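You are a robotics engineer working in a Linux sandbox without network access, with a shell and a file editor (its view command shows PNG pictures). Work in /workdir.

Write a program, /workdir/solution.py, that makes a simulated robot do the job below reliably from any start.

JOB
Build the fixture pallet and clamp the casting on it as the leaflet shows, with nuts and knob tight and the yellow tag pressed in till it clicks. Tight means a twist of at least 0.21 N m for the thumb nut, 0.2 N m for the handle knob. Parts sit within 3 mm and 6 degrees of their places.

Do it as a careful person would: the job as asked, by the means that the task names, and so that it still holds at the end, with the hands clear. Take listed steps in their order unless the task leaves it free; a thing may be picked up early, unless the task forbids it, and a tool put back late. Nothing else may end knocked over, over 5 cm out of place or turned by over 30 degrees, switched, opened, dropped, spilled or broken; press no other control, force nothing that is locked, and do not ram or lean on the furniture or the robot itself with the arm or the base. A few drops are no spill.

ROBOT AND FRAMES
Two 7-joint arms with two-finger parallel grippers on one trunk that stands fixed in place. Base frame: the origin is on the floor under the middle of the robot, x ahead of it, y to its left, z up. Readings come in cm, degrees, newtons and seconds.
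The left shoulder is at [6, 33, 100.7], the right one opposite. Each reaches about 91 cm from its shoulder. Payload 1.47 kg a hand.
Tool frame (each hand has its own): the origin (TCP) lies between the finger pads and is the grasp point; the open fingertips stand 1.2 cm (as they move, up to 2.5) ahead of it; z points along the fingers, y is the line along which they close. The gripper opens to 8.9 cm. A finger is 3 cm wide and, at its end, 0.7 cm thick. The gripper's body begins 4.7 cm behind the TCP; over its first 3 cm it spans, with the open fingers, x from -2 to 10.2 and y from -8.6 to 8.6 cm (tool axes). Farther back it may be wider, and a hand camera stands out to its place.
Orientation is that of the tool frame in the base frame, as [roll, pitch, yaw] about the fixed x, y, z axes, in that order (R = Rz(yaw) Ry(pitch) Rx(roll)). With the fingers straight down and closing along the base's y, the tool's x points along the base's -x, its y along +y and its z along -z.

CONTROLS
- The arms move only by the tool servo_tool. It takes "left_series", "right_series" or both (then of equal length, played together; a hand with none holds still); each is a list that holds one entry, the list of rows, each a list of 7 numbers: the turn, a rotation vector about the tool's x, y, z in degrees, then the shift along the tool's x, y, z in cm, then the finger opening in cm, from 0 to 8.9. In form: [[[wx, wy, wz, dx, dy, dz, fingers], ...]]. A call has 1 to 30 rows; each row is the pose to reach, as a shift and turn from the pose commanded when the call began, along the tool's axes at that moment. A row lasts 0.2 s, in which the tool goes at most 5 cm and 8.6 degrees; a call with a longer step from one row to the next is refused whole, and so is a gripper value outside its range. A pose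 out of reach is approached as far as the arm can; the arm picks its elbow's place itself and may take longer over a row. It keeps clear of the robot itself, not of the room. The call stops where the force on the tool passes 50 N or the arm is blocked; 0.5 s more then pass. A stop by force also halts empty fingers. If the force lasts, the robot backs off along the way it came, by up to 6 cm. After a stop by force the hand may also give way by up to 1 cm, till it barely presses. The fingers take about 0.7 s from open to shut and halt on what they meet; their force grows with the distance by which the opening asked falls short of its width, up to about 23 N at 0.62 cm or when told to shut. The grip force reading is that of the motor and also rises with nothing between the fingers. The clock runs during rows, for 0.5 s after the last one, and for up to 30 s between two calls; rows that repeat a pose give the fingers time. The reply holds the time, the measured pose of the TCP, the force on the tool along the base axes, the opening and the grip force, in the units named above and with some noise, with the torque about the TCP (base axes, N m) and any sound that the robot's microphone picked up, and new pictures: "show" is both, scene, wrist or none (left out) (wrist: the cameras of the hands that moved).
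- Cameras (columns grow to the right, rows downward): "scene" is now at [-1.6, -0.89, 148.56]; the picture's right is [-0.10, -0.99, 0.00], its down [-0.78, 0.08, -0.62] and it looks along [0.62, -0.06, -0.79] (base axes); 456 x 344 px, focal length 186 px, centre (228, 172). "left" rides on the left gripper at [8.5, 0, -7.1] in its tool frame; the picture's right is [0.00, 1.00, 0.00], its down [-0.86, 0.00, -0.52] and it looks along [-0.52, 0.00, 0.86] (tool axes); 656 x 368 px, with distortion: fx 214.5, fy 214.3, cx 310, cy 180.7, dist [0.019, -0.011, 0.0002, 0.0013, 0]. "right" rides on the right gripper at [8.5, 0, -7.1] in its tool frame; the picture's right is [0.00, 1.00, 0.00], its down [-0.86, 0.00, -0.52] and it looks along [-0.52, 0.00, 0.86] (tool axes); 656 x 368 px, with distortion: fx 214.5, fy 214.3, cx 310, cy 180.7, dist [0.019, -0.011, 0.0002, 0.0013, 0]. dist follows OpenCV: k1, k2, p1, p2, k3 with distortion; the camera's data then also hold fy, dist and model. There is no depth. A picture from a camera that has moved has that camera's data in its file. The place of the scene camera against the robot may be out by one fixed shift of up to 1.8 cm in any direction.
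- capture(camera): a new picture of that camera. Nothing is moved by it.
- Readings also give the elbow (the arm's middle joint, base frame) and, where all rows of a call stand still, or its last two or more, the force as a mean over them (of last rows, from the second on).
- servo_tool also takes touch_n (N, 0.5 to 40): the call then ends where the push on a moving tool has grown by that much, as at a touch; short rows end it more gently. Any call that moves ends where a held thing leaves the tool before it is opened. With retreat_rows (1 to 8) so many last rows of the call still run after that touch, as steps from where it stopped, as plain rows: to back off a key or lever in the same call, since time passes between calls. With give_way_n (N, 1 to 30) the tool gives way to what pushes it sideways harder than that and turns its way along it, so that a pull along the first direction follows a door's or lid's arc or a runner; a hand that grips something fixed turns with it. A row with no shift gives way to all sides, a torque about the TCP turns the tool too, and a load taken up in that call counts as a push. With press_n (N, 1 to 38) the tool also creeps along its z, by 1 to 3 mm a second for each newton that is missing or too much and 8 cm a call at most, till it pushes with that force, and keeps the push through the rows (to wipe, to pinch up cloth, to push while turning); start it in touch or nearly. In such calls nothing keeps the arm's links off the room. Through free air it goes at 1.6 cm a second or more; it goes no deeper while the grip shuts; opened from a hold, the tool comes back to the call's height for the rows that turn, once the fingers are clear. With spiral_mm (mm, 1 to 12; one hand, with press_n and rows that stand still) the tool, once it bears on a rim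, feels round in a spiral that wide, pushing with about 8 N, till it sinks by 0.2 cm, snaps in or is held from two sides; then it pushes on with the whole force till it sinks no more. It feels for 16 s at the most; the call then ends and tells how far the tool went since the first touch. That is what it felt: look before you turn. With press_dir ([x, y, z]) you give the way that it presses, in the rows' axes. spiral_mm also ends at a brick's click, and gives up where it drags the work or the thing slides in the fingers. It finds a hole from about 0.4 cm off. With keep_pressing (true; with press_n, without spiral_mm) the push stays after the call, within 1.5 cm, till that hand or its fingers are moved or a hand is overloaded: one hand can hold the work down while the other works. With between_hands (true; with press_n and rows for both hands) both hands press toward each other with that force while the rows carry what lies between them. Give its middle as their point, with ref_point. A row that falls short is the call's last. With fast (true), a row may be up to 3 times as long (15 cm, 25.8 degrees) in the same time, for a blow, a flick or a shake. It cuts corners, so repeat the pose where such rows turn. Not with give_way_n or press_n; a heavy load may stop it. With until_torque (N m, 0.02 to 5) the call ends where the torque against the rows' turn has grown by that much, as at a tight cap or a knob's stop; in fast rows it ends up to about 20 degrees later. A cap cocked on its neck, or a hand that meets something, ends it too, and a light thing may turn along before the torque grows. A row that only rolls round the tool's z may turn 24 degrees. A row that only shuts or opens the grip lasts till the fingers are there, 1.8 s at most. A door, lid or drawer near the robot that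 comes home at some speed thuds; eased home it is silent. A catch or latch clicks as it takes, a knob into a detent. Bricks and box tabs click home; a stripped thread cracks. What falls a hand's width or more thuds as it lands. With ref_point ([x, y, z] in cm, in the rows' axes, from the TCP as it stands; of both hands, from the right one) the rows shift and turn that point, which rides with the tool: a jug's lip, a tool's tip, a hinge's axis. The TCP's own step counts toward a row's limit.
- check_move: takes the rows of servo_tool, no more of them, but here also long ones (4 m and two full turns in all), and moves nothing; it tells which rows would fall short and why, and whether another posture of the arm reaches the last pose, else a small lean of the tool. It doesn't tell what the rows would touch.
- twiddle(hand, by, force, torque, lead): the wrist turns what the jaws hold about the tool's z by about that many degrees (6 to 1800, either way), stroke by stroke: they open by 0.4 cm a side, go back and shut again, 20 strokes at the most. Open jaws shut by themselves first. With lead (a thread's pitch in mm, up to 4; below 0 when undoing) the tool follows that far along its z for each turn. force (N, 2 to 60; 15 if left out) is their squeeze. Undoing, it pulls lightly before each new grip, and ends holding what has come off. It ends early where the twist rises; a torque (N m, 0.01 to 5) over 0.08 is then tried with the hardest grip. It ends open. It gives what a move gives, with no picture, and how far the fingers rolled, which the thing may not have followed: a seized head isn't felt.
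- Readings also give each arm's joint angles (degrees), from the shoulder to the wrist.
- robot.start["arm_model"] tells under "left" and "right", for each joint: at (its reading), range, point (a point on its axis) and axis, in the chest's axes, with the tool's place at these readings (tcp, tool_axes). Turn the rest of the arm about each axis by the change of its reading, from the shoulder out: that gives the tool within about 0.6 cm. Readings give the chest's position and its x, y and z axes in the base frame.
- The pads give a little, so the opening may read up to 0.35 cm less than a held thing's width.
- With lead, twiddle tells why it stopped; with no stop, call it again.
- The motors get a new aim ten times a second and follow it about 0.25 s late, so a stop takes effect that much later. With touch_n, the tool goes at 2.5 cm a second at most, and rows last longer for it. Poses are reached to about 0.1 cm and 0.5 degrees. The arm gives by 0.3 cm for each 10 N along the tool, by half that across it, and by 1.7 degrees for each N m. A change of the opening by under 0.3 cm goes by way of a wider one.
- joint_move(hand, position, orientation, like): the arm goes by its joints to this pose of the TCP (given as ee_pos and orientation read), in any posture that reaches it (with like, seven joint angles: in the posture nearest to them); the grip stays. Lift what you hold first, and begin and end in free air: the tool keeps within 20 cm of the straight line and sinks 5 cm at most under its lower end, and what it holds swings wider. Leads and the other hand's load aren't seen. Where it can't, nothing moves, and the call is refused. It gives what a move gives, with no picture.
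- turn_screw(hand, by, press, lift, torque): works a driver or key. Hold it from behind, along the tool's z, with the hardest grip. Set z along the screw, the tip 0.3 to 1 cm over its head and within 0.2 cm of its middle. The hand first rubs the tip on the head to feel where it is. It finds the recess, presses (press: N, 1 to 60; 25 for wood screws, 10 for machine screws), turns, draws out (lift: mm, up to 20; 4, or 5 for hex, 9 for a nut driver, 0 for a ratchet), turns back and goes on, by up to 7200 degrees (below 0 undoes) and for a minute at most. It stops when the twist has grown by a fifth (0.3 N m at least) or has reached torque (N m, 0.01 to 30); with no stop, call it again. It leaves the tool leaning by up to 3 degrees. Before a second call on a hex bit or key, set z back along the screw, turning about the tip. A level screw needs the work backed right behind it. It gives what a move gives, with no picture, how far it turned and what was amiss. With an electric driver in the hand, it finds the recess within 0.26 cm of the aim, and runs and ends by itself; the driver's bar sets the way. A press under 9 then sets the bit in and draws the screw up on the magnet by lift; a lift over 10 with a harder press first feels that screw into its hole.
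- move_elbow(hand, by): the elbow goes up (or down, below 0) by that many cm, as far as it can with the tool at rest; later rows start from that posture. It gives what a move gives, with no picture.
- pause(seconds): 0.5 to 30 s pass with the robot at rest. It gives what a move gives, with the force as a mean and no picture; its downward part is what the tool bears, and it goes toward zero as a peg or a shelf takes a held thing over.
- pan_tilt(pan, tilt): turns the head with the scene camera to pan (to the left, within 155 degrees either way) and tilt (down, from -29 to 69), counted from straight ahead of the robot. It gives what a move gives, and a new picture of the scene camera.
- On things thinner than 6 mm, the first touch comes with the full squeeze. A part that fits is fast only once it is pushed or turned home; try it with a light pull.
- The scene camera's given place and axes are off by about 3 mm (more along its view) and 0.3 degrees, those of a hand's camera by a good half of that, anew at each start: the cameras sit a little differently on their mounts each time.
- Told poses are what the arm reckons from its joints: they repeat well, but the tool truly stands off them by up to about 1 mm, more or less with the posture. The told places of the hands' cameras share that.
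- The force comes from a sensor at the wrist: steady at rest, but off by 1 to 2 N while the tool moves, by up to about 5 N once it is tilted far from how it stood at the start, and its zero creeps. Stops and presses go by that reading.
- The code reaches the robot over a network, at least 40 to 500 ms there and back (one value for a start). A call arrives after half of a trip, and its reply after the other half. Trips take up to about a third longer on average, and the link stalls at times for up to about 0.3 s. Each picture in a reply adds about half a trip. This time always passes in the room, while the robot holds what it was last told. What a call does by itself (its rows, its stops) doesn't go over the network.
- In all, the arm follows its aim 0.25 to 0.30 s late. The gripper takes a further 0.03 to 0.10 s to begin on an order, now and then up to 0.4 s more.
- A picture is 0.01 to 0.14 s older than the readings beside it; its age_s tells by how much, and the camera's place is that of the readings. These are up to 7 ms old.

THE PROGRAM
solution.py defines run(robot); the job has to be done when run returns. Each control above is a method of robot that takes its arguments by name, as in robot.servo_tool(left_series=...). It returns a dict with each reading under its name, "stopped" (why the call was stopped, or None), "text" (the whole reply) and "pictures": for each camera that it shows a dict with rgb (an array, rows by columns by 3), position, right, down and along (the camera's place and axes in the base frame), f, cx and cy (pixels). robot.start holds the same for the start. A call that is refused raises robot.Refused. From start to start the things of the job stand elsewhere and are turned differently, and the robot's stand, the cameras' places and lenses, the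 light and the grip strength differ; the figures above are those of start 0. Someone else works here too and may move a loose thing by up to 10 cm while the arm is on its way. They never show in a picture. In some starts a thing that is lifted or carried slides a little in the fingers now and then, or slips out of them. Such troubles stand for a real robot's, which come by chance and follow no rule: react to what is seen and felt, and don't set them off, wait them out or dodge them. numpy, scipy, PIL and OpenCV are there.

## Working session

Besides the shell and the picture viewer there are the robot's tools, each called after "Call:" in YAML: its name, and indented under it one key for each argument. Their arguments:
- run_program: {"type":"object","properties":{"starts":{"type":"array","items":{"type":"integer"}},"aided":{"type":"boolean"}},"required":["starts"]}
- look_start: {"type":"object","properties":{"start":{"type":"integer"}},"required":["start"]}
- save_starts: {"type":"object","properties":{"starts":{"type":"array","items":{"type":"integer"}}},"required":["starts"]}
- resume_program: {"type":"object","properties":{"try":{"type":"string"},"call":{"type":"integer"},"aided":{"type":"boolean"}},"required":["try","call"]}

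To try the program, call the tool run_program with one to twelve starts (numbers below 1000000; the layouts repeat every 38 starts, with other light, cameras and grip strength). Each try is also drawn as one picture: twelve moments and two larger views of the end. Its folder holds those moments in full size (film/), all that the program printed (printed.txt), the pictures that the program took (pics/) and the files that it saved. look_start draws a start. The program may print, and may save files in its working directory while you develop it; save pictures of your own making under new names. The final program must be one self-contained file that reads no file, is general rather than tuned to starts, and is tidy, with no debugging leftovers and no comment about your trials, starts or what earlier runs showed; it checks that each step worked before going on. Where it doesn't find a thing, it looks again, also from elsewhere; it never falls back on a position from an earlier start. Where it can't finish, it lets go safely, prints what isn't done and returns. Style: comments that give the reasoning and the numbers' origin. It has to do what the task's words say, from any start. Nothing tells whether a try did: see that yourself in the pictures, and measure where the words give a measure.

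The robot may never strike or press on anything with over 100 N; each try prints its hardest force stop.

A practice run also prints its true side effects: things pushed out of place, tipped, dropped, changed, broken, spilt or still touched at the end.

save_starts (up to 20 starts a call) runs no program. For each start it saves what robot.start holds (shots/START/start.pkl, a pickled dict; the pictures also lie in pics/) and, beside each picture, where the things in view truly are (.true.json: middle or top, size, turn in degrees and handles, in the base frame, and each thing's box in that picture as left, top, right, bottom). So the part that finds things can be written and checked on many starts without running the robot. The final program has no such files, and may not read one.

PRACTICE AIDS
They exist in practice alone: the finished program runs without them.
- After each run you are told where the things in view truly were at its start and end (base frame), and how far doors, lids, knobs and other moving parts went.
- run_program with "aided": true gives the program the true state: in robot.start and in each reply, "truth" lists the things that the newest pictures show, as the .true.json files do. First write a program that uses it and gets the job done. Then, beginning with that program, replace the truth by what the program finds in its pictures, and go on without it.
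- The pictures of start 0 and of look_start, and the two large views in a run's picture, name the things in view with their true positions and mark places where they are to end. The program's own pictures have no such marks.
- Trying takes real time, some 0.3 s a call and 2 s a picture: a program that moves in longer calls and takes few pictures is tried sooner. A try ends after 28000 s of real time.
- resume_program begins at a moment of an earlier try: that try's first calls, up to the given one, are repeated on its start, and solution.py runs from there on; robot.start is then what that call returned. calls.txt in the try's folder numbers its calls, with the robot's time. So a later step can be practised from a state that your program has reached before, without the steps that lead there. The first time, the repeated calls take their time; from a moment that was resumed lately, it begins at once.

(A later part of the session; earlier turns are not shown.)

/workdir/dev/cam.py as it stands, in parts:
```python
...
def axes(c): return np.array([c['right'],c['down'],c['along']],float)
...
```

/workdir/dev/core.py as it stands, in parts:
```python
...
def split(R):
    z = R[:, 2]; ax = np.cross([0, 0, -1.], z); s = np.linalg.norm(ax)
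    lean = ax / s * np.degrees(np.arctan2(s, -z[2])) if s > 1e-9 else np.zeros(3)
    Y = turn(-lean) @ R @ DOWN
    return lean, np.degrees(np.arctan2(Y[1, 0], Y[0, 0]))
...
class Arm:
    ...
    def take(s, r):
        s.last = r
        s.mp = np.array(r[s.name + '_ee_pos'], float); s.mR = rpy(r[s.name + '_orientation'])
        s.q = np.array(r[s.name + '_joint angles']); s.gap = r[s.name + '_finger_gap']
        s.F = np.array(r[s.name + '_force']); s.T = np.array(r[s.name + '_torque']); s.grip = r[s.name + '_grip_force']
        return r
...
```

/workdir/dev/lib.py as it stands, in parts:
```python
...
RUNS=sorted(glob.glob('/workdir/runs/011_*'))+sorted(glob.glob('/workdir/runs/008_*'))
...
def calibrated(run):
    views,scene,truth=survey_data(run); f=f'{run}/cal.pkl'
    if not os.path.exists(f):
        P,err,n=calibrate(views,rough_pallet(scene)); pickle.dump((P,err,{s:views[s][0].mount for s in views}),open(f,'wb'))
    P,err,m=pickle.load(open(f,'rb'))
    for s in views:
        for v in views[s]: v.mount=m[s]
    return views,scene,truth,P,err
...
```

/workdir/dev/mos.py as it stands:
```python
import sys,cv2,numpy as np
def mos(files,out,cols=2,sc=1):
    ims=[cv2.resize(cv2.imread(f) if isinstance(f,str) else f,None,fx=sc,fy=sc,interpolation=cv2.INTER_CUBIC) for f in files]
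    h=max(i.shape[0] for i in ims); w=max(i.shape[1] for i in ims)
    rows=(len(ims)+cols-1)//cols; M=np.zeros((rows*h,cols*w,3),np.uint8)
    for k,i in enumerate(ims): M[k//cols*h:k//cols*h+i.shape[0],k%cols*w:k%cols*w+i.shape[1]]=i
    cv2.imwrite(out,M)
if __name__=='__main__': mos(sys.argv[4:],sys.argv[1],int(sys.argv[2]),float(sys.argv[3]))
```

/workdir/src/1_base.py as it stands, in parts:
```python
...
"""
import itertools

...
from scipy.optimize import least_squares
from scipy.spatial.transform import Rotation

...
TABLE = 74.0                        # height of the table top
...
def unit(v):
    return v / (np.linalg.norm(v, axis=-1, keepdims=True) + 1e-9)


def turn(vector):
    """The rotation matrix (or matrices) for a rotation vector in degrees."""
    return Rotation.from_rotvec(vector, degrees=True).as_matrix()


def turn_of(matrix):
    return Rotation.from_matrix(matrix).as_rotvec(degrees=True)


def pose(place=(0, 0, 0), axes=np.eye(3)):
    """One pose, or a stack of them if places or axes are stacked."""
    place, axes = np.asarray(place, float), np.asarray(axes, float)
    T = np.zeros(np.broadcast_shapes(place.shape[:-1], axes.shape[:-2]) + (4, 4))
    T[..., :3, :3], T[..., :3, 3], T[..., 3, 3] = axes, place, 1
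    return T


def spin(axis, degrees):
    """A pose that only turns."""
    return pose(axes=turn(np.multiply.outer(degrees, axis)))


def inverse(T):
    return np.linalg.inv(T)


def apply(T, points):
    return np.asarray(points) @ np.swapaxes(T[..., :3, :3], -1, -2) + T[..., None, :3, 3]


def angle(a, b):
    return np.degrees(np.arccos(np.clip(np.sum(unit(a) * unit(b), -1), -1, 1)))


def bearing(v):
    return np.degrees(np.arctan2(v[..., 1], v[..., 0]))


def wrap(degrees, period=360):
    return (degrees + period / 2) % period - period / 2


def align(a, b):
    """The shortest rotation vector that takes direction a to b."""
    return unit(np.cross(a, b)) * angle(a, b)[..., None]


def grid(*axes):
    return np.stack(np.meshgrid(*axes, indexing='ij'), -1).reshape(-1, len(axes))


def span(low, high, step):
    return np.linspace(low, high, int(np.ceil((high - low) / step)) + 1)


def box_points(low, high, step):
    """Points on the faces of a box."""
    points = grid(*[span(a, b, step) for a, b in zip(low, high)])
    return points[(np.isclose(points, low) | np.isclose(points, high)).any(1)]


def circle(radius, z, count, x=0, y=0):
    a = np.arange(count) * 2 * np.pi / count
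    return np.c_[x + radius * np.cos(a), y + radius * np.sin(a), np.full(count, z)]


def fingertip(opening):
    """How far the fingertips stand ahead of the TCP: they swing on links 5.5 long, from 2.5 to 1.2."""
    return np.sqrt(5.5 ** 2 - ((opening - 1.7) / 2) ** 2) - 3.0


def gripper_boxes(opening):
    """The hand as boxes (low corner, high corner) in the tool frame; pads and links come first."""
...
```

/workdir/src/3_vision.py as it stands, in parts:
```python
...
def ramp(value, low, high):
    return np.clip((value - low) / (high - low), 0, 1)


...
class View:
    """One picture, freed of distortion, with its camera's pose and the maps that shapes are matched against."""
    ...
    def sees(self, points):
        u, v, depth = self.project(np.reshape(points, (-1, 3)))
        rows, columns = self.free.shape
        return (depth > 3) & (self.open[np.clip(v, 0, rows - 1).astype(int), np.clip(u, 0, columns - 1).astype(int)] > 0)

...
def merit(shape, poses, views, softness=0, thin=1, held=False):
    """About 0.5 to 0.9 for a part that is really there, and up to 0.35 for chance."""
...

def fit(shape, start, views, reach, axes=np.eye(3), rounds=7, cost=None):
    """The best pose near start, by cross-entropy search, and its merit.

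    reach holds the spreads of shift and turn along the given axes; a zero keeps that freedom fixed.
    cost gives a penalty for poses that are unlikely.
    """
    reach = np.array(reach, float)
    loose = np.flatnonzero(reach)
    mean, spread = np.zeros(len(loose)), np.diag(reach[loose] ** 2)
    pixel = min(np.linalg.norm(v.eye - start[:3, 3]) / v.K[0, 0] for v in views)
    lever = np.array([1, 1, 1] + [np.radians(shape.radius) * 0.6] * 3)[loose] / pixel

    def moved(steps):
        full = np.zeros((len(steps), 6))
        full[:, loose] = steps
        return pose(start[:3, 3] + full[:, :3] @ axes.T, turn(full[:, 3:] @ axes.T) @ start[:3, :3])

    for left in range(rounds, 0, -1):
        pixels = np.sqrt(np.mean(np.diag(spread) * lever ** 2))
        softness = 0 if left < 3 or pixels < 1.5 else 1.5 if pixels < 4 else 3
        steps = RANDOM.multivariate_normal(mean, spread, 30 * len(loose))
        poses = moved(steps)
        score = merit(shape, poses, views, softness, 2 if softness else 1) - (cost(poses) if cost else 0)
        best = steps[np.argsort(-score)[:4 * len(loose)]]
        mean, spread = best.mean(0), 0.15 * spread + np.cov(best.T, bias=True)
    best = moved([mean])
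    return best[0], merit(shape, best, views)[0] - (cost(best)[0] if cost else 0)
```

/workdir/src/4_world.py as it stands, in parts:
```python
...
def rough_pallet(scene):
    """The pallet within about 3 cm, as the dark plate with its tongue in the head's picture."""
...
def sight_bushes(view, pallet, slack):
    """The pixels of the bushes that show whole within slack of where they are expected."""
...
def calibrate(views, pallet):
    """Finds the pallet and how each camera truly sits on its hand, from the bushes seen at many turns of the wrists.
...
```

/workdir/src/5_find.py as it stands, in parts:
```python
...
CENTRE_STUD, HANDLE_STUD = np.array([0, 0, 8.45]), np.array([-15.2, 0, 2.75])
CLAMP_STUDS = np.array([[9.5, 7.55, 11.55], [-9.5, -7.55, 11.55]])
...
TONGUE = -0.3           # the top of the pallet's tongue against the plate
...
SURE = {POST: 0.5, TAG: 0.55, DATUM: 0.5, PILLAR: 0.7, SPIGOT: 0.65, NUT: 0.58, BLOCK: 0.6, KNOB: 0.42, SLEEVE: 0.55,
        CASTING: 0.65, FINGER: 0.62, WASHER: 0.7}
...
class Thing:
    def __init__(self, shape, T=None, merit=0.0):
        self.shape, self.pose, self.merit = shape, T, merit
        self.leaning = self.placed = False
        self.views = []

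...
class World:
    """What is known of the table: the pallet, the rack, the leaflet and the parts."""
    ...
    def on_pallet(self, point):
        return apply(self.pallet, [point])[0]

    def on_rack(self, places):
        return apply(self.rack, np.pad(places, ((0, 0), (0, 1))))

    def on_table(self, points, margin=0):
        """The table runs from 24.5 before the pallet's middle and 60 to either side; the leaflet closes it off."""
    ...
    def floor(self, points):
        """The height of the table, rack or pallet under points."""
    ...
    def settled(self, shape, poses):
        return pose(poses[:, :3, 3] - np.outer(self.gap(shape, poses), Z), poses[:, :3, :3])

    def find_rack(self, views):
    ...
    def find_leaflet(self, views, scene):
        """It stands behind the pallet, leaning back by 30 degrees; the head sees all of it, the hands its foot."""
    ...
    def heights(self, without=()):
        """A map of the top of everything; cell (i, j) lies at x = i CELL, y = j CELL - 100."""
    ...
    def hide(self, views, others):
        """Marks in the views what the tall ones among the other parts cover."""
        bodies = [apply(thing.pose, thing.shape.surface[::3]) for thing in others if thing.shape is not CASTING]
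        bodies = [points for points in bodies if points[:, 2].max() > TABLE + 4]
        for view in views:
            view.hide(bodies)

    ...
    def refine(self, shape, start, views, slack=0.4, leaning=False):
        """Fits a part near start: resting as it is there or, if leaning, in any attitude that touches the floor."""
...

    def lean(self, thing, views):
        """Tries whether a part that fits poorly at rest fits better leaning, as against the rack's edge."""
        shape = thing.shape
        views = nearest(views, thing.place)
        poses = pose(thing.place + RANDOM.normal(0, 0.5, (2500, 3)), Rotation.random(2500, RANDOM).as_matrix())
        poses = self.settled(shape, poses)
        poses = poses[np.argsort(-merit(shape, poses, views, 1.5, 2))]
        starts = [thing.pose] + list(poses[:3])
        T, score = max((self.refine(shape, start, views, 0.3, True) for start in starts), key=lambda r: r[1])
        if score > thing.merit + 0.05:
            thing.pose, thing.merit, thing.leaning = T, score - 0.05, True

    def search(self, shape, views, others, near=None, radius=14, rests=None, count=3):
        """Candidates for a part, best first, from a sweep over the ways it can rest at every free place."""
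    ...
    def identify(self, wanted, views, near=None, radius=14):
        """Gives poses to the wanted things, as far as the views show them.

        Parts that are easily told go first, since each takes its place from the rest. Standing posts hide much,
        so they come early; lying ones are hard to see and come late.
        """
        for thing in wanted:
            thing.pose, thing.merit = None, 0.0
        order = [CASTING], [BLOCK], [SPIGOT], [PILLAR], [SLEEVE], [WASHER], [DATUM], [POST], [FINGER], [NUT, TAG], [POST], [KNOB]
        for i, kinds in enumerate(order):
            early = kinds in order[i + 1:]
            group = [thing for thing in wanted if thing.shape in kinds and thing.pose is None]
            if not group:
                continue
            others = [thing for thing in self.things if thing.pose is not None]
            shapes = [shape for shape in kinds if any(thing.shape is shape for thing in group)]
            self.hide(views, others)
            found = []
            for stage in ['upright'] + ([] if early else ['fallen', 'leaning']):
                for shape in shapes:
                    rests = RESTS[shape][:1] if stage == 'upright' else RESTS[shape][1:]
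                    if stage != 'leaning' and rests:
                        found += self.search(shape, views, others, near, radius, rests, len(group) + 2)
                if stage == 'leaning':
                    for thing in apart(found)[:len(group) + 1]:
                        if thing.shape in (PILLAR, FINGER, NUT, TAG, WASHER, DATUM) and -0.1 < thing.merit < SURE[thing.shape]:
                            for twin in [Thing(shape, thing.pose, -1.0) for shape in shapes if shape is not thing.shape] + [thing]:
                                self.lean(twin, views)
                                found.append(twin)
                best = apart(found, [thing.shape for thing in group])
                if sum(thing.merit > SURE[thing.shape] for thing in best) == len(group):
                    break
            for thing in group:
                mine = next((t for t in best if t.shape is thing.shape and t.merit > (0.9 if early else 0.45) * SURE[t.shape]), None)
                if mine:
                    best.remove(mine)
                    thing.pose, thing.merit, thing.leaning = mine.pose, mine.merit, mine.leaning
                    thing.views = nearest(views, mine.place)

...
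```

```bash
cd /workdir; cat > src/6_arm.py <<'E'


# ---------------------------------------------------------------- the arms

SHOULDERS = {'left': np.array([6, 33, 100.7]), 'right': np.array([6, -33, 100.7])}
DOWN = np.diag([-1., 1., -1.])      # the tool pointing straight down
OPEN = 8.9


class Mishap(Exception):
    """Something went wrong that looking again and another try may mend."""


def posture(side, T):
    """For tool poses, with the elbow up: the wrist's distance from the shoulder, its bend and its roll.

    The lengths are those of robot.start['arm_model']: upper arm 35.1, forearm 29.8 (cranked by 12.7 degrees),
    and the tool 24.7 ahead of the wrist and 7.6 beside it.
    """
    z = T[..., :3, 2]
    flange = T[..., :3, 3] - 24.7 * z - SHOULDERS[side]
    beside = unit((flange + 20 * z) * (1, 1, 0))
    for _ in range(6):
        wrist = flange - 7.6 * beside
        distance = np.linalg.norm(wrist, axis=-1, keepdims=True)
        corner = np.arccos(np.clip((35.1 ** 2 + distance ** 2 - 29.8 ** 2) / (2 * 35.1 * distance), -1, 1))
        slope = np.arcsin(wrist[..., 2:] / distance) - corner - np.radians(12.7)
        forearm = unit(wrist * (1, 1, 0)) * np.cos(slope) + Z * np.sin(slope)
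        beside = unit(forearm - np.sum(forearm * z, -1, keepdims=True) * z)
    return distance[..., 0], angle(forearm, z), bearing(np.einsum('...i,...ij->...j', beside, T[..., :3, :3]))


def strain(side, T):
    """0 for easy tool poses, rising towards the stretched arm, the straight wrist and the roll's stops; inf beyond."""
    distance, bend, roll = posture(side, T)
    behind = T[..., 0, 3] - 24.7 * T[..., 0, 2]      # how far the wrist stays from the trunk
    possible = (distance < 63) & (distance > 17) & (bend > 18) & (bend < 150) & (abs(roll) < 166) & (behind > 20)
    cost = 1.5 * ramp(distance, 58, 63) ** 2 + ramp(-bend, -38, -18) ** 2 + 0.5 * ramp(abs(roll), 130, 166) ** 2 \
        + ramp(-distance, -24, -17) + ramp(-behind, -26, -20)
    return np.where(possible, cost, np.inf)


def reaching(side, place, lean, roll):
    """Tool axes that lean outwards from the shoulder; at a roll of 0 the camera is on the far side."""
    outwards = bearing(place - SHOULDERS[side])
    return turn(Z * outwards) @ turn(np.multiply.outer(lean, -Y)) @ turn(np.multiply.outer(np.add(roll, 180), Z)) @ DOWN


def raised(T, by):
    return pose(T[..., :3, 3] + np.multiply.outer(by, Z), T[..., :3, :3])


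def difference(a, b):
    """The distance and the angle between poses."""
    cosine = (np.sum(a[..., :3, :3] * b[..., :3, :3], (-1, -2)) - 1) / 2
    return np.linalg.norm(a[..., :3, 3] - b[..., :3, 3], axis=-1), np.degrees(np.arccos(np.clip(cosine, -1, 1)))


def paced(waypoints, step=4.5, swing=8.0, ease=True):
    """One pose a row along the waypoints, at most step and swing apart; with ease it starts and ends slowly."""
    waypoints = np.array(waypoints)
    distance, turned = difference(waypoints[:-1], waypoints[1:])
    times = np.r_[0, np.cumsum(np.maximum(distance / step, turned / swing) + 1e-6)]
    shares = np.ones(int(np.ceil(times[-1] + (1.2 if ease and times[-1] > 0.4 else 0))))
    shares[[0, -1]] = 0.4 if ease else 1
    when = np.minimum(np.cumsum(shares) / shares.sum() * times[-1], times[-1])
    places = np.transpose([np.interp(when, times, waypoints[:, i, 3]) for i in range(3)])
    return pose(places, Slerp(times, Rotation.from_matrix(waypoints[:, :3, :3]))(when).as_matrix())


def follow(paths, **options):
    """Moves arms together, each along its poses, in as few calls as the limits on rows allow."""
    length = max(map(len, paths.values()))
    paths = {arm: np.concatenate([path, path[[-1] * (length - len(path))]]) for arm, path in paths.items()}
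    show, done = options.pop('show', 'none'), 0
    while done < length:
        rows = {arm: arm.rows(path[done:done + 30]) for arm, path in paths.items()}
        # Towards half a turn, rotation vectors run faster than the tool turns.
        steps = np.max([np.linalg.norm(np.diff(r[:, :3], axis=0), axis=1) for r in rows.values()], 0)
        count = 1 + np.argmax(np.r_[steps, 9] > 8.5)
        reply = next(iter(paths)).robot.servo_tool(
            **{arm.side + '_series': [r[:count].tolist()] for arm, r in rows.items()},
            show=show if done + count == length else 'none', **options)
        for arm, path in paths.items():
            arm.read(reply)
            arm.aim = arm.at if reply['stopped'] or 'press_n' in options else path[done + count - 1]
        if reply['stopped']:
            break
        done += count
    return reply


class Arm:
    """at is the tool's measured pose and aim the pose last asked for; they differ where the tool bears on something."""

    def __init__(self, robot, side):
        self.robot, self.side = robot, side
        self.mount, self.error = np.eye(4), np.zeros(3)     # from the calibration
        self.opening = OPEN
        self.held = self.hold = None                        # the thing in the hand and its pose in the tool frame
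        self.read(robot.start)
        self.aim = self.at

    def read(self, reply):
        place, orientation, self.force, self.torque, self.gap, joints = (
            np.array(reply[f'{self.side}_{name}'], float)
            for name in ('ee_pos', 'orientation', 'force', 'torque', 'finger_gap', 'joint angles'))
        self.at = pose(place - self.error, Rotation.from_euler('xyz', orientation, degrees=True).as_matrix())
        self.roll = joints[6] if self.side == 'left' else -joints[6]
        self.reply = reply

    def rows(self, poses):
        local = inverse(self.aim) @ poses
        return np.c_[turn_of(local[:, :3, :3]), local[:, :3, 3], np.full(len(poses), self.opening)]

    def send(self, rows, **options):
        """Runs rows as they are and tells whether the call was stopped."""
        self.read(self.robot.servo_tool(**{self.side + '_series': [np.array(rows, float).tolist()]}, **options))
        self.aim = self.at
        return bool(self.reply['stopped'])

    def view(self):
        """The picture of the last reply, or a new one."""
        pictures = self.reply.get('pictures') or {}
        picture = pictures.get(self.side) or self.robot.capture(camera=self.side)['pictures'][self.side]
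        view = View(picture, self.mount, float(self.gap))
        view.told[:3, 3] -= self.error
        return view

    def way_to(self, goal):
        """Poses about 2 cm apart from here to goal, turning the way round that the wrist's stops allow."""
        ends = np.array([self.at, goal])
        leans = align(-Z, ends[:, :3, 2])
        yaws = bearing((turn(-leans) @ ends[:, :3, :3] @ DOWN)[:, :, 0])
        swept = np.diff(bearing(ends[:, :3, 3] - SHOULDERS[self.side]))[0] + posture(self.side, goal)[2] - self.roll
        yaws[1] = yaws[0] + swept + wrap(yaws[1] - yaws[0] - swept)
        t = np.linspace(0, 1, 2 + int(max(difference(*ends)[0] / 2, abs(yaws[1] - yaws[0]) / 6, difference(*ends)[1] / 4)))
        mix = np.c_[1 - t, t]
        return pose(mix @ ends[:, :3, 3], turn(mix @ leans) @ turn(np.outer(mix @ yaws, Z)) @ DOWN)

    def line(self, goal, step=3.0, swing=8.0, **options):
        """Straight to goal, starting from the pose last asked for. Tells whether it was stopped."""
        return bool(follow({self: paced([self.aim, goal], step, swing, 'touch_n' not in options)}, **options)['stopped'])

    def settle(self, goal, within=0.03):
        """In free air: brings the measured pose to goal, since the servo falls short by up to 0.1 cm and 0.5 degrees."""
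        for _ in range(3):
            distance, turned = difference(self.at, goal)
            self.aim = self.at
            if distance < within and turned < 8 * within:
                return
            if self.line(goal, 1.5, 4.0):
                raise Mishap(f'the {self.side} hand met something')
        if difference(self.at, goal)[0] > 0.25:
            raise Mishap(f'the {self.side} arm does not get there')

    def grip(self, opening, **options):
        self.opening = opening
        follow({self: np.array([self.aim])}, **options)
E
sed -i 's/from scipy.spatial.transform import Rotation/from scipy.spatial.transform import Rotation, Slerp/' src/1_base.py
cat > src/7_plan.py <<'E'


# ---------------------------------------------------------------- ways to hold and move a part

RIM = spin(Z, 18) @ pose((9.55, 0, 0)) @ spin(Z, -90)      # the casting's wall midway between two lugs, y pointing out
# Where the pads may press: a frame whose y is the closing line, the width there, and the stretch along its z.
HANDLES = {
    POST: [(pose(), 2.1, -1.7, 3.3)],
    TAG: [(pose(), 2.4, -0.25, 0.85)],
    DATUM: [(pose(), 1.8, -1.6, -0.1)],
    PILLAR: [(pose(), 3.55, -2.3, 2.3)],
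    SPIGOT: [(pose(), 3.4, 0.25, 1.45)],
    NUT: [(pose(), 2.75, -0.2, 0.8)],
    BLOCK: [(pose(), 4.8, -1.1, 1.1)],
    KNOB: [(pose(), 2.7, -0.2, 1.15)],
    SLEEVE: [(pose(), 1.8, -4.45, 4.45)],
    CASTING: [(RIM, 1.6, -0.6, 1.7), (RIM @ spin(Z, 180), 1.6, -0.6, 1.7)],
    FINGER: [(spin(Z, a), 4.8 if a % 180 else 1.8, -0.5, 0.5) for a in (0, 90, 180, 270)],
    WASHER: [(pose(), 2.3, -0.25, 0.25)],
}
REVERSIBLE = (PILLAR, SLEEVE, WASHER, FINGER, BLOCK)       # the same either way up
SAG = 17            # by which the casting hangs down from a grip on its rim
CLEARANCE = 0.35    # between each open pad and the part, at the least; twice that where there is room
HOP = 2.5           # what it costs to put a part down and grip it anew, against a cost of about 1 for an awkward pose
SIDES = list(SHOULDERS)


@functools.cache
def hand_points(width, opening):
    """Points on the hand as it closes from opening to width: the pads' edges, the links, and the body."""
    boxes = np.array([gripper_boxes(opening), gripper_boxes(width)])
    boxes = np.stack([boxes[:, :, 0].min(0), boxes[:, :, 1].max(0)], 1)
    pads = [p[(np.isclose(p, low) | np.isclose(p, high)).sum(1) > 1]
            for low, high in boxes[[0, 1, 2, 5, 6, 7]] for p in [box_points(low, high, 0.8)]]
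    links = [box_points(low, high, 1.8) for low, high in boxes[[3, 4, 8, 9, 10]]]
    body = [box_points(low, high, 3.4) for low, high in boxes[11:]]
    return [np.vstack(points).astype(np.float32) for points in (pads, links, body)]


@functools.cache
def grips(shape):
    """All useful tool poses in the part's frame, with the width gripped and a cost that falls as the hold gets firmer.

    The tool may be pitched about the closing line, and the pads may sit off the middle to get by a neighbour.
    """
    poses, widths, costs = [], [], []
    for frame, width, low, high in HANDLES[shape]:
        tip, half = fingertip(width), (high - low) / 2
        pitches = [0] if shape is CASTING else np.arange(-90, 91, 15) if shape in REVERSIBLE else np.arange(-180, 180, 15)
        asides = [0] if shape is CASTING else np.arange(-3, 4) * 0.6 if half > 2 else np.arange(-2, 3) * 0.5
        pitch, aside, depth = grid(pitches, asides, np.arange(min(0.1, 1.5 - half), max(1.4, half), 0.3 if half > 1 else 0.2)).T
        T = pose(Z * (low + half), turn(np.outer(pitch, Y)) @ DOWN) @ pose(np.c_[aside, 0 * aside, depth - tip])
        x, _, z = np.moveaxis(apply(inverse(T), np.outer(span(low, high, 0.05), Z)), -1, 0)
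        inward = np.minimum.reduce([tip - z, 4.3 - tip + z, 1.6 - abs(x), 0.7 * (1.2 + tip - z - abs(x))])
        touching, safely = ((inward > margin).mean(1) * 2 * half for margin in (0.05, 0.4))
        T = frame @ T
        free = ~shape.holds(apply(T, np.vstack(hand_points(width + 0.5, width + 0.5))), 0.1).any(1)
        good = (touching >= min(1.3 * half, 1.6)) & (free | (shape is CASTING))
        poses += list(T[good])
        widths += [width] * good.sum()
        costs += list((2.4 * np.maximum(1 - (touching + safely) / 2 / min(2 * half, 3.4), 0) ** 1.5 + 0.35 * abs(aside))[good])
    return np.array(poses), np.array(widths), np.array(costs)


def variants(shape, T):
    """The poses in which the part looks the same as at T. For a tilted round part one of them has its y level."""
    if shape.round:
        level = np.cross(Z, T[:3, 2]) if abs(T[2, 2]) < 0.9999 else np.cross(T[:3, 2], X)
        T = pose(T[:3, 3], np.transpose([np.cross(unit(level), T[:3, 2]), unit(level), T[:3, 2]]))
    poses = T @ spin(Z, np.arange(0, 360, 15 if shape.round else RESTS[shape][0][1]))
    return np.concatenate([poses, poses @ spin(X, 180)]) if shape in REVERSIBLE else poses


class Obstacles:
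    """A height map. What clears it at a pose also clears it all the way straight up."""

    def __init__(self, heights):
        self.heights, self.widened = heights, {}

    def top(self, points, width):
        """The highest thing within width of each point."""
        if width not in self.widened:
            disc = cv2.getStructuringElement(cv2.MORPH_ELLIPSE, (2 * round(width / CELL) + 1,) * 2)
            self.widened[width] = cv2.dilate(self.heights, disc).ravel()
        i, j = (points[..., 0] / CELL + 0.5).astype(np.int32), (points[..., 1] / CELL + 100 / CELL + 0.5).astype(np.int32)
        return self.widened[width].take(i * self.heights.shape[1] + j, mode='clip')

    def room(self, tools, points, width):
        points = apply(tools.astype(np.float32), points)
        return (points[..., 2] - self.top(points, width)).min(-1)

    def cost(self, tools, width):
        """0 where the hand has room to spare, more where it is tight, inf where it would touch."""
        cost = np.zeros(len(tools))
        # For pads, links and body: the room needed sideways and below; the sideways room also bridges the points.
        for points, (beside, spare, below) in zip(hand_points(width, width + 2 * CLEARANCE),
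                                                  [(0.2, 0.8, 0.12), (0.8, 1.6, 0.3), (1.8, 2.8, 0.5)]):
            for chunk in np.array_split(np.flatnonzero(np.isfinite(cost)), len(cost) // 2000 + 1):
                tight = chunk[self.room(tools[chunk], points, spare) < below + 0.08]
                room = self.room(tools[tight], points, beside)
                cost[tight] += np.where(room < below, np.inf, 0.4)
        return cost

    def lifts(self, tools, opening, load=None):
        """By how much each pose has to rise for the hand and its load to travel freely.

        That is 2 cm clear all round, and always over a standing sleeve, in case something was moved unseen.
        """
        points = np.vstack(hand_points(opening, opening) + ([] if load is None else [load]))
        points = apply(tools, points)
        return np.maximum(np.maximum(self.top(points, 2.4), TABLE + 9) + 2 - points[..., 2], 0).max(-1)


def handling(shape, poses, obstacles, lift, usable=True):
    """What it costs [arm, pose, grip] to have the hand on a part at each of the poses, and lift higher up."""
    holds, widths, _ = grips(shape)
    upright, askew = -poses[:, 2, :3] @ holds[:, :3, 2].T, abs(poses[:, 2, :3] @ holds[:, :3, 1].T)
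    # The hand comes straight down with a finger on either side, so the closing line has to be about level.
    p, g = np.nonzero((upright > np.cos(np.radians(62))) & (askew < 0.36) & usable)
    tools = poses[p] @ holds[g]
    cost = np.array([np.maximum(strain(side, tools), strain(side, raised(tools, lift))) for side in SIDES])
    cost += 0.7 * (angle(tools[:, :3, 2], -Z) / 45) ** 1.5 + 3 * askew[p, g]
    for width in set(widths):
        some = np.flatnonzero(np.isfinite(cost).any(0) & (widths[g] == width))
        cost[:, some] += obstacles.cost(tools[some], width)
    table = np.full((2, len(poses), len(holds)), np.inf, np.float32)
    table[:, p, g] = cost
    return table


def room_to_turn(table):
    """For a table over a round part's variants: through how many of them each hold can go on clockwise."""
    free = np.isfinite(table)
    return np.cumprod([np.roll(free, k, 1) for k in range(table.shape[1])], 0).sum(0) - 1


class Plan:
    """One pick and place: which hand takes which thing how, and where it puts it."""

    def __init__(self, cost, thing, side, start, grip, goal, final):
        holds, widths, _ = grips(thing.shape)
        self.cost, self.thing, self.side, self.goal, self.final = cost, thing, side, goal, final
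        self.grasp, self.hold, self.width = start @ holds[grip], inverse(holds[grip]), widths[grip]


class Planner:
    """Finds the cheapest way to bring a part to a seat, if need be by way of free spots where it is gripped anew."""

    def __init__(self, world, arms, shape, seat, lift, screwed=False):
        self.world, self.arms, self.shape = world, arms, shape
        self.seat, self.lift, self.screwed = seat, lift, screwed
        if seat is not None:
            self.goals = variants(shape, seat)
            # The casting is level only if the hand leans by as much as it sags.
            sag = RIM @ spin(X, -SAG) @ inverse(RIM) if shape is CASTING else np.eye(4)
            self.at_goal = handling(shape, self.goals @ sag, Obstacles(world.heights()), lift)
            if screwed:     # the thread has to catch before the fingers can let go
                room = room_to_turn(self.at_goal)
                self.at_goal += np.where(room < 4, np.inf, 1.5 * np.maximum(1 - room / 16, 0))

    def at_start(self, thing):
        starts = variants(self.shape, thing.pose)
        table = handling(self.shape, starts, Obstacles(self.world.heights([thing])), 11)
        for k, side in enumerate(SIDES):    # other things being equal, the hand stays as it is
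            p, g = np.nonzero(np.isfinite(table[k]))
            distance, turned = difference(starts[p] @ grips(self.shape)[0][g], self.arms[side].at)
            table[k, p, g] += 0.3 * ramp(turned, 0, 60) + turned / 900 + distance / 300
        return starts, table + grips(self.shape)[2]

    def direct(self, thing):
        starts, table = self.at_start(thing)
        # A nut that was found leaning may sit askew in the fingers, and would then not take the thread.
        total = table + self.at_goal.min(1, keepdims=True) + (2 * HOP if thing.leaning and self.screwed else 0)
        k, p, g = np.unravel_index(total.argmin(), total.shape)
        return Plan(total.min(), thing, SIDES[k], starts[p], g, self.goals[self.at_goal[k, :, g].argmin()], True)

    def spots(self, thing, count=7):
        """Free level places for the part, spread out, that are easy for both arms."""
        world, obstacles = self.world, Obstacles(self.world.heights([thing]))
        places = apply(world.pallet, grid(span(-22, 15, 1.5), span(-50, 50, 1.5), [0]))
        places[:, 2] = world.floor(places)
        size = round(self.shape.radius + 0.8, 1)
        rims = places[:, None] + circle(size, 0, 8)
        good = world.on_table(places, size + 2) & (places[:, 2] < PLATE - 1) & (np.ptp(world.floor(rims), axis=1) < 0.1)
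        good &= obstacles.top(places, size) < places[:, 2] + 0.1
        if world.rack is not None:
            good &= np.linalg.norm(places[:, None, :2] - world.on_rack(RACK_HOLES)[:, :2], axis=2).min(1) > size + 0.5
        if thing.pose is not None and self.seat is None:
            good &= np.linalg.norm(places - thing.place, axis=1) > 10
        places = places[good]
        away = np.array([np.linalg.norm((places - shoulder)[:, :2], axis=1) for shoulder in SHOULDERS.values()])
        cost = ramp(away.max(0), 60, 90) * 3 + ramp(-away.min(0), -36, -24)
        cost += sum(0.4 * (obstacles.top(places, width) > places[:, 2] + 2) for width in (4.0, 6.0))
        chosen = []
        while len(chosen) < count and np.isfinite(cost).any():
            chosen.append(places[cost.argmin()])
            cost[np.linalg.norm(places - chosen[-1], axis=1) < 7] = np.inf
        return chosen, obstacles

    def roundabout(self, thing):
        """The first move of the best way with up to two stops; without a seat, just a move to a free spot."""
        shape, grip_costs = self.shape, grips(self.shape)[2]
        starts, table = self.at_start(thing)
        spots, obstacles = self.spots(thing)
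        rests = [UPRIGHT] if shape not in (SLEEVE, POST, DATUM) or thing.pose[2, 2] > 0.9 else []
        if abs(thing.pose[2, 2]) < 0.9 or (thing.pose[2, 2] < 0 and shape not in REVERSIBLE) or shape in (POST, DATUM, SLEEVE):
            rests += [turn(Z * yaw) @ LYING for yaw in range(0, 360, 45) if shape.round and shape not in (SPIGOT, WASHER)]
        stops = [variants(shape, raised(pose(spot, axes), -(shape.surface @ axes.T)[:, 2].min())) for spot in spots for axes in rests]
        if not stops or not np.isfinite(table).any():
            return Plan(np.inf, thing, SIDES[0], starts[0], 0, None, False)
        to_go = self.at_goal.min(1) if self.seat is not None else np.full((2, len(grip_costs)), np.inf)
        usable = np.isfinite(table).any((0, 1)) | np.isfinite(to_go).any(0)
        usable &= grip_costs <= np.percentile(grip_costs[usable], 60) + 0.2
        at_stops = handling(shape, np.concatenate(stops), obstacles, 11, usable).reshape(2, len(stops), len(starts), -1)
        best = at_stops.min(2)
        # Standing on a thin stem is shaky.
        extra = HOP + np.array([1.5 * (shape in (POST, DATUM, SLEEVE) and stop[0, 2, 2] > 0.9) for stop in stops])
        values = extra + (best + (to_go + grip_costs)[:, None]).min((0, 2)) if self.seat is not None else extra
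        onward = (best + values[:, None]).min(1)
        values = np.minimum(values, extra + (best + (onward + grip_costs)[:, None]).min((0, 2)))
        onward = best + values[:, None]
        total = table + onward.min(1, keepdims=True)
        k, p, g = np.unravel_index(total.argmin(), total.shape)
        stop = onward[k, :, g].argmin()
        return Plan(total.min(), thing, SIDES[k], starts[p], g, stops[stop][at_stops[k, stop, :, g].argmin()], False)

    def best(self, things):
        plans = [self.direct(thing) for thing in things] if self.seat is not None else []
        if min([plan.cost for plan in plans] + [np.inf]) > HOP + 2:
            plans += [self.roundabout(thing) for thing in things]
        return min(plans, key=lambda plan: plan.cost)
E
sed -i 's/^import itertools/import functools\nimport itertools/' src/1_base.py
cat > dev/t11.py <<'E'
from lib import *
for s in HANDLES:
    t=time.time(); P,w,c=grips(s); print(s.name,len(P),c.min().round(2),np.median(c).round(2),round(time.time()-t,2))
print([len(p) for p in hand_points(2.1,2.8)])
E
OPENBLAS_NUM_THREADS=1 python dev/t11.py
```

```text
rest post 1314 0.0 0.66 0.12
tag 746 0.0 0.39 0.02
datum ball 716 0.0 0.41 0.03
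centre pillar 676 0.0 0.73 0.03
locating spigot 30 0.39 0.88 0.02
thumb nut 746 0.0 0.37 0.02
handle block 211 0.0 0.55 0.01
handle knob 730 0.0 0.41 0.02
clamp sleeve 1240 0.0 0.58 0.09
casting 6 0.03 0.15 0.0
clamp finger 1632 0.0 0.37 0.04
clamp washer 418 0.0 0.35 0.01
[168, 222, 182]
```

```bash
cd /workdir; python - <<'E'
p='src/6_arm.py'; s=open(p).read()
s=s.replace("""        for arm, path in paths.items():
            arm.read(reply)
            arm.aim = arm.at if reply['stopped'] or 'press_n' in options else path[done + count - 1]
        if reply['stopped']:
""","""        for arm, path in paths.items():
            arm.read(reply)
            if not reply['stopped']:
                arm.aim = path[done + count - 1]
            elif 'touch_n' in options or 'until_torque' in options:     # the aim stays on the way, as far as the tool got
                way = paced([arm.aim, *path[done:done + count]], 0.02, 0.3, False)
                arm.aim = way[np.dot((1, 0.03), difference(way, arm.at)).argmin()]
            else:
                arm.aim = arm.at
        if reply['stopped']:
""")
old=s[s.index("    def send(self"):s.index("    def view(self)")]
s=s.replace(old,"")
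s+='''
    def lower(self, height, force=5, step=0.3):
        """Lowers the tool to that height or till it bears on something; returns how far above the height it stays.

        The moving sensor gives false touches, and a chamfer first feels like a stop. So it goes on, from where it
        was pushed aside to, for as long as it gains depth.
        """
        for tries in range(8):
            before = self.at[2, 3]
            place = self.at[:2, 3] if tries else self.aim[:2, 3]
            stopped = self.line(pose((*place, height - 0.08), self.aim[:3, :3]), step, touch_n=force)
            if not stopped or self.at[2, 3] < height + 0.1 or before - self.at[2, 3] < 0.06:
                break
        return self.at[2, 3] - height

    def swivel(self, middle, degrees, sink=0.0, pace=24.0, **options):
        """Turns the tool clockwise about the vertical through middle. Returns how far it got, and whether it was stopped."""
        start = self.aim
        if angle(start[:3, 2], -Z) < 0.7 and np.linalg.norm((start[:3, 3] - middle)[:2]) < 0.02 and not sink:
            # Rows that only roll may be three times as long as others.
            angles, roll = np.linspace(0, degrees, 1 + int(np.ceil(abs(degrees) / pace)))[1:], self.roll
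            rows = [[0, 0, float(a), 0, 0, 0, self.opening] for a in angles]
            self.read(self.robot.servo_tool(**{self.side + '_series': [rows]}, **options))
            turned = roll - self.roll if self.reply['stopped'] else degrees
            self.aim = start @ spin(Z, turned)
        else:
            shares = np.linspace(0, 1, 1 + int(np.ceil(abs(degrees) / min(pace, 8))))[1:]
            path = pose(middle - np.outer(shares, sink * Z)) @ spin(Z, -degrees * shares) @ pose(-middle) @ start
            follow({self: path}, **options)
            turned = degrees * shares[difference(path, self.aim)[1].argmin()]
        return turned, bool(self.reply['stopped'])
'''
open(p,'w').write(s)

p='src/7_plan.py'; s=open(p).read()
s=s.replace("SPIGOT: [(pose(), 3.4, 0.25, 1.45)],","SPIGOT: [(pose(), 3.4, 0.25, 1.45), (pose(), 7.9, -1.45, -0.3)],")
open(p,'w').write(s)

p='src/3_vision.py'; s=open(p).read()
s=s.replace("def fit(shape, start, views, reach, axes=np.eye(3), rounds=7, cost=None):","def fit(shape, start, views, reach, axes=np.eye(3), rounds=7, cost=None, held=False):")
s=s.replace("2 if softness else 1) - (cost","2 if softness else 1, held) - (cost")
s=s.replace("return best[0], merit(shape, best, views)[0] -","return best[0], merit(shape, best, views, held=held)[0] -")
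open(p,'w').write(s)

p='src/5_find.py'; s=open(p).read()
s=s.replace("        self.leaning = self.placed = False\n","        self.leaning = self.checked = self.placed = False\n")
s=s.replace("""        if score > thing.merit + 0.05:
            thing.pose""","""        # Chance alone gains a little from a slight lean.
        if score > thing.merit + (0.15 if abs(T[2, :3] if shape is FINGER else T[2, 2]).max() > 0.97 else 0.05):
            thing.pose""")
s=s.replace("""    def lean(self, thing""","""    def propped(self, thing):
        \"\"\"Whether a small part lies so near an edge that it may be leaning on it.\"\"\"
        around = apply(thing.pose, thing.shape.surface * 1.35)
        return thing.shape in (NUT, TAG, FINGER) and np.ptp(self.floor(around)) > 0.5

    def lean(self, thing""")
s=s.replace("""                        if thing.shape in (PILLAR, FINGER, NUT, TAG, WASHER, DATUM) and -0.1 < thing.merit < SURE[thing.shape]:
""","""                        if thing.shape in (PILLAR, FINGER, NUT, TAG, WASHER, DATUM) and thing.merit > -0.1 and not self.sure(thing):
""")
s=s.replace("if sum(thing.merit > SURE[thing.shape] for thing in best) == len(group):","if sum(map(self.sure, best)) == len(group):")
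s=s.replace("""    def propped(self, thing):
        \"\"\"Whether a small part lies so near an edge that it may be leaning on it.\"\"\"
        around = apply(thing.pose, thing.shape.surface * 1.35)
        return thing.shape in (NUT, TAG, FINGER) and np.ptp(self.floor(around)) > 0.5
""","""    def sure(self, thing):
        \"\"\"Whether a thing fits well, and is not a small one so near an edge that it may be leaning on it.\"\"\"
        edge = np.ptp(self.floor(apply(thing.pose, thing.shape.surface * 1.35))) > 0.5
        return thing.merit > SURE[thing.shape] and not (edge and thing.shape in (NUT, TAG, FINGER))
""")
s=s.replace("""            thing.pose, thing.merit = None, 0.0
        order""","""            thing.pose, thing.merit, thing.checked = None, 0.0, False
        order""")
s=s.replace("""    def on_rack(self""","""    def others(self, thing=None):
        return [other for other in self.things if other.pose is not None and other is not thing]

    def on_rack(self""")
s=s.replace("            others = [thing for thing in self.things if thing.pose is not None]\n","            others = self.others()\n")
open(p,'w').write(s)
E
cat > src/8_job.py <<'E'


# ---------------------------------------------------------------- the leaflet's steps

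class Step:
    """One part to fit: its seat in the pallet's frame, and how far above the seat it first meets its bush or stud."""

    def __init__(self, shape, guide, bottom, yaw=0.0, hole=0.0):
        self.shape, self.entry = shape, guide[2] - bottom
        self.seat = pose((guide[0], guide[1], bottom - shape.low)) @ spin(Z, yaw) @ pose((-hole, 0, 0))
        self.screwed = shape in (NUT, KNOB)
        self.lift = max(self.entry + 3, 13.6 - bottom)      # it has to get over the clamp studs
        self.drop = 0.35 if shape is WASHER else 0.0        # the pads reach below a washer


# Each part's bottom is the top of the one under it. The far posts go first, while the near ones are not yet in the way.
STEPS = ([Step(POST, bush, -1.1) for bush in BUSHES[:4]]
         + [Step(TAG, BUSHES[5], -0.6), Step(DATUM, BUSHES[4], -1.1)]
         + [Step(PILLAR, CENTRE_STUD, 0), Step(SPIGOT, CENTRE_STUD, 4.6), Step(NUT, CENTRE_STUD, 7.5)]
         + [Step(BLOCK, HANDLE_STUD, TONGUE, 90), Step(KNOB, HANDLE_STUD, TONGUE + 2.2)]
         + [Step(SLEEVE, stud, 0) for stud in CLAMP_STUDS]
         + [Step(CASTING, CENTRE_STUD, 5.5, 90)]
         + [Step(FINGER, stud, 8.9, bearing(-stud), -1.1) for stud in CLAMP_STUDS]
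         + [Step(WASHER, stud, 9.9) for stud in CLAMP_STUDS]
         + [Step(NUT, stud, 10.4) for stud in CLAMP_STUDS])

# The survey: each camera's x and y from the pallet's middle, and the tool's lean and roll. The pictures overlap all
# over the table and show the pallet from three sides for the calibration.
SURVEY = {'left': [(-5, 46, 0, 0), (5, 44, 25, 0), (-5, 26, 0, 0), (6, 14, 20, 0), (-4, 2, 0, -80), (-4, 8, 0, 70),
                   (-10, 34, 0, 50), (-14, 42, 0, -20), (5, 34, 25, 0)],
          'right': [(-5, -50, 0, 0), (6, -50, 25, 0), (6, -33, 25, 0), (-5, -32, 0, 0), (-16, -42, 0, -50), (-5, -24, 0, 50),
                    (7, -14, 25, 0), (-6, -6, 0, -70), (-6, 0, 0, 80)]}
PARKED = {'left': pose((36, 46, 108), turn(Z * 180) @ DOWN), 'right': pose((36, -46, 108), turn(Z * 180) @ DOWN)}
SIGHT = np.array([-0.515, 0, 0.857])    # where a hand's camera looks, in the tool frame
PITCH = 0.11                            # of the threads, as the nuts were seen to sink
TWIST = 0.3                             # N m: 0.21 is asked; the rest covers the torque sensor's error
# Where to try next when a part stands on the rim: rings about as close as the fit is loose.
PECKS = np.vstack([np.zeros((1, 3))] + [circle(0.08 * k, 0, 6 * k) for k in (1, 2, 3)])


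class Job:
    def __init__(self, robot):
        self.robot, self.world = robot, None
        self.arms = {side: Arm(robot, side) for side in SIDES}

    # ---------------------------------------------------------------- getting about

    def obstacles(self, *without):
        return Obstacles(self.world.heights(without))

    def above(self, arm, tool):
        """The pose over tool from which the hand, with what it holds, can travel freely."""
        load = apply(arm.hold, arm.held.shape.surface[::3]) if arm.held else None
        return raised(tool, self.obstacles().lifts(tool[None], arm.opening, load)[0])

    def travel(self, arm, goal, **options):
        """Takes a hand up, across and down to goal, once the other hand is out of the way."""
        for other in self.arms.values():
            if other is not arm and difference(other.at, PARKED[other.side])[0] > 3:
                self.fly(other, PARKED[other.side])
        self.fly(arm, goal, **options)

    def fly(self, arm, goal, **options):
        way = arm.way_to(goal)
        load = apply(arm.hold, arm.held.shape.surface[::3]) if arm.held else None
        need = way[:, 2, 3] + self.obstacles().lifts(way, arm.opening, load)
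        # The way climbs gently and has a single crest, so that cutting its corners costs no clearance.
        along = np.linalg.norm(way[:, :2, 3] - way[0, :2, 3], axis=1)
        need = (need - 0.6 * abs(along[:, None] - along)).max(1)
        way[:, 2, 3] = np.minimum(np.maximum.accumulate(need), np.maximum.accumulate(need[::-1])[::-1])
        pace = 0.55 if arm.held and arm.held.shape is CASTING else 1.0
        legs = [paced(leg, step * pace, 8 * pace) for leg, step in (([arm.at, way[0]], 3), (way, 4.5), ([way[-1], goal], 2.5))]
        arm.aim = arm.at
        # The last pose is held for a row: a picture is older than its readings.
        if follow({arm: np.concatenate(legs + [[goal]])}, **options)['stopped']:
            raise Mishap(f'the {arm.side} hand was stopped on its way')

    def withdraw(self, arm):
        """Straight up into free air."""
        arm.line(self.above(arm, arm.aim))

    # ---------------------------------------------------------------- looking

    def sweep(self, pallet):
        """Both cameras' pictures of the whole table, from 29 cm above it."""
        views = {side: [] for side in SIDES}
        for stations in zip(*SURVEY.values()):
            paths = {}
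            for (side, arm), (x, y, lean, roll) in zip(self.arms.items(), stations):
                eye = np.r_[pallet[:2, 3] + (x, y), 103]
                axes = reaching(side, eye, lean, roll)
                goals = pose(eye - axes @ CAMERA - np.outer(np.arange(30), unit((eye - SHOULDERS[side]) * (1, 1, 0))), axes)
                goal = goals[np.argmax(posture(side, goals)[0] < 62)]       # drawn in till it is within reach
                arm.aim, paths[arm] = arm.at, np.concatenate([paced(arm.way_to(goal)), [goal]])
            follow(paths, show='wrist')
            for side, arm in self.arms.items():
                views[side].append(arm.view())
        return views

    def survey(self):
        """Finds the pallet, the cameras' true mounts, the rack, the leaflet and the parts."""
        follow({arm: paced(arm.way_to(PARKED[side])) for side, arm in self.arms.items()})
        for pan in (0, 12, -12):
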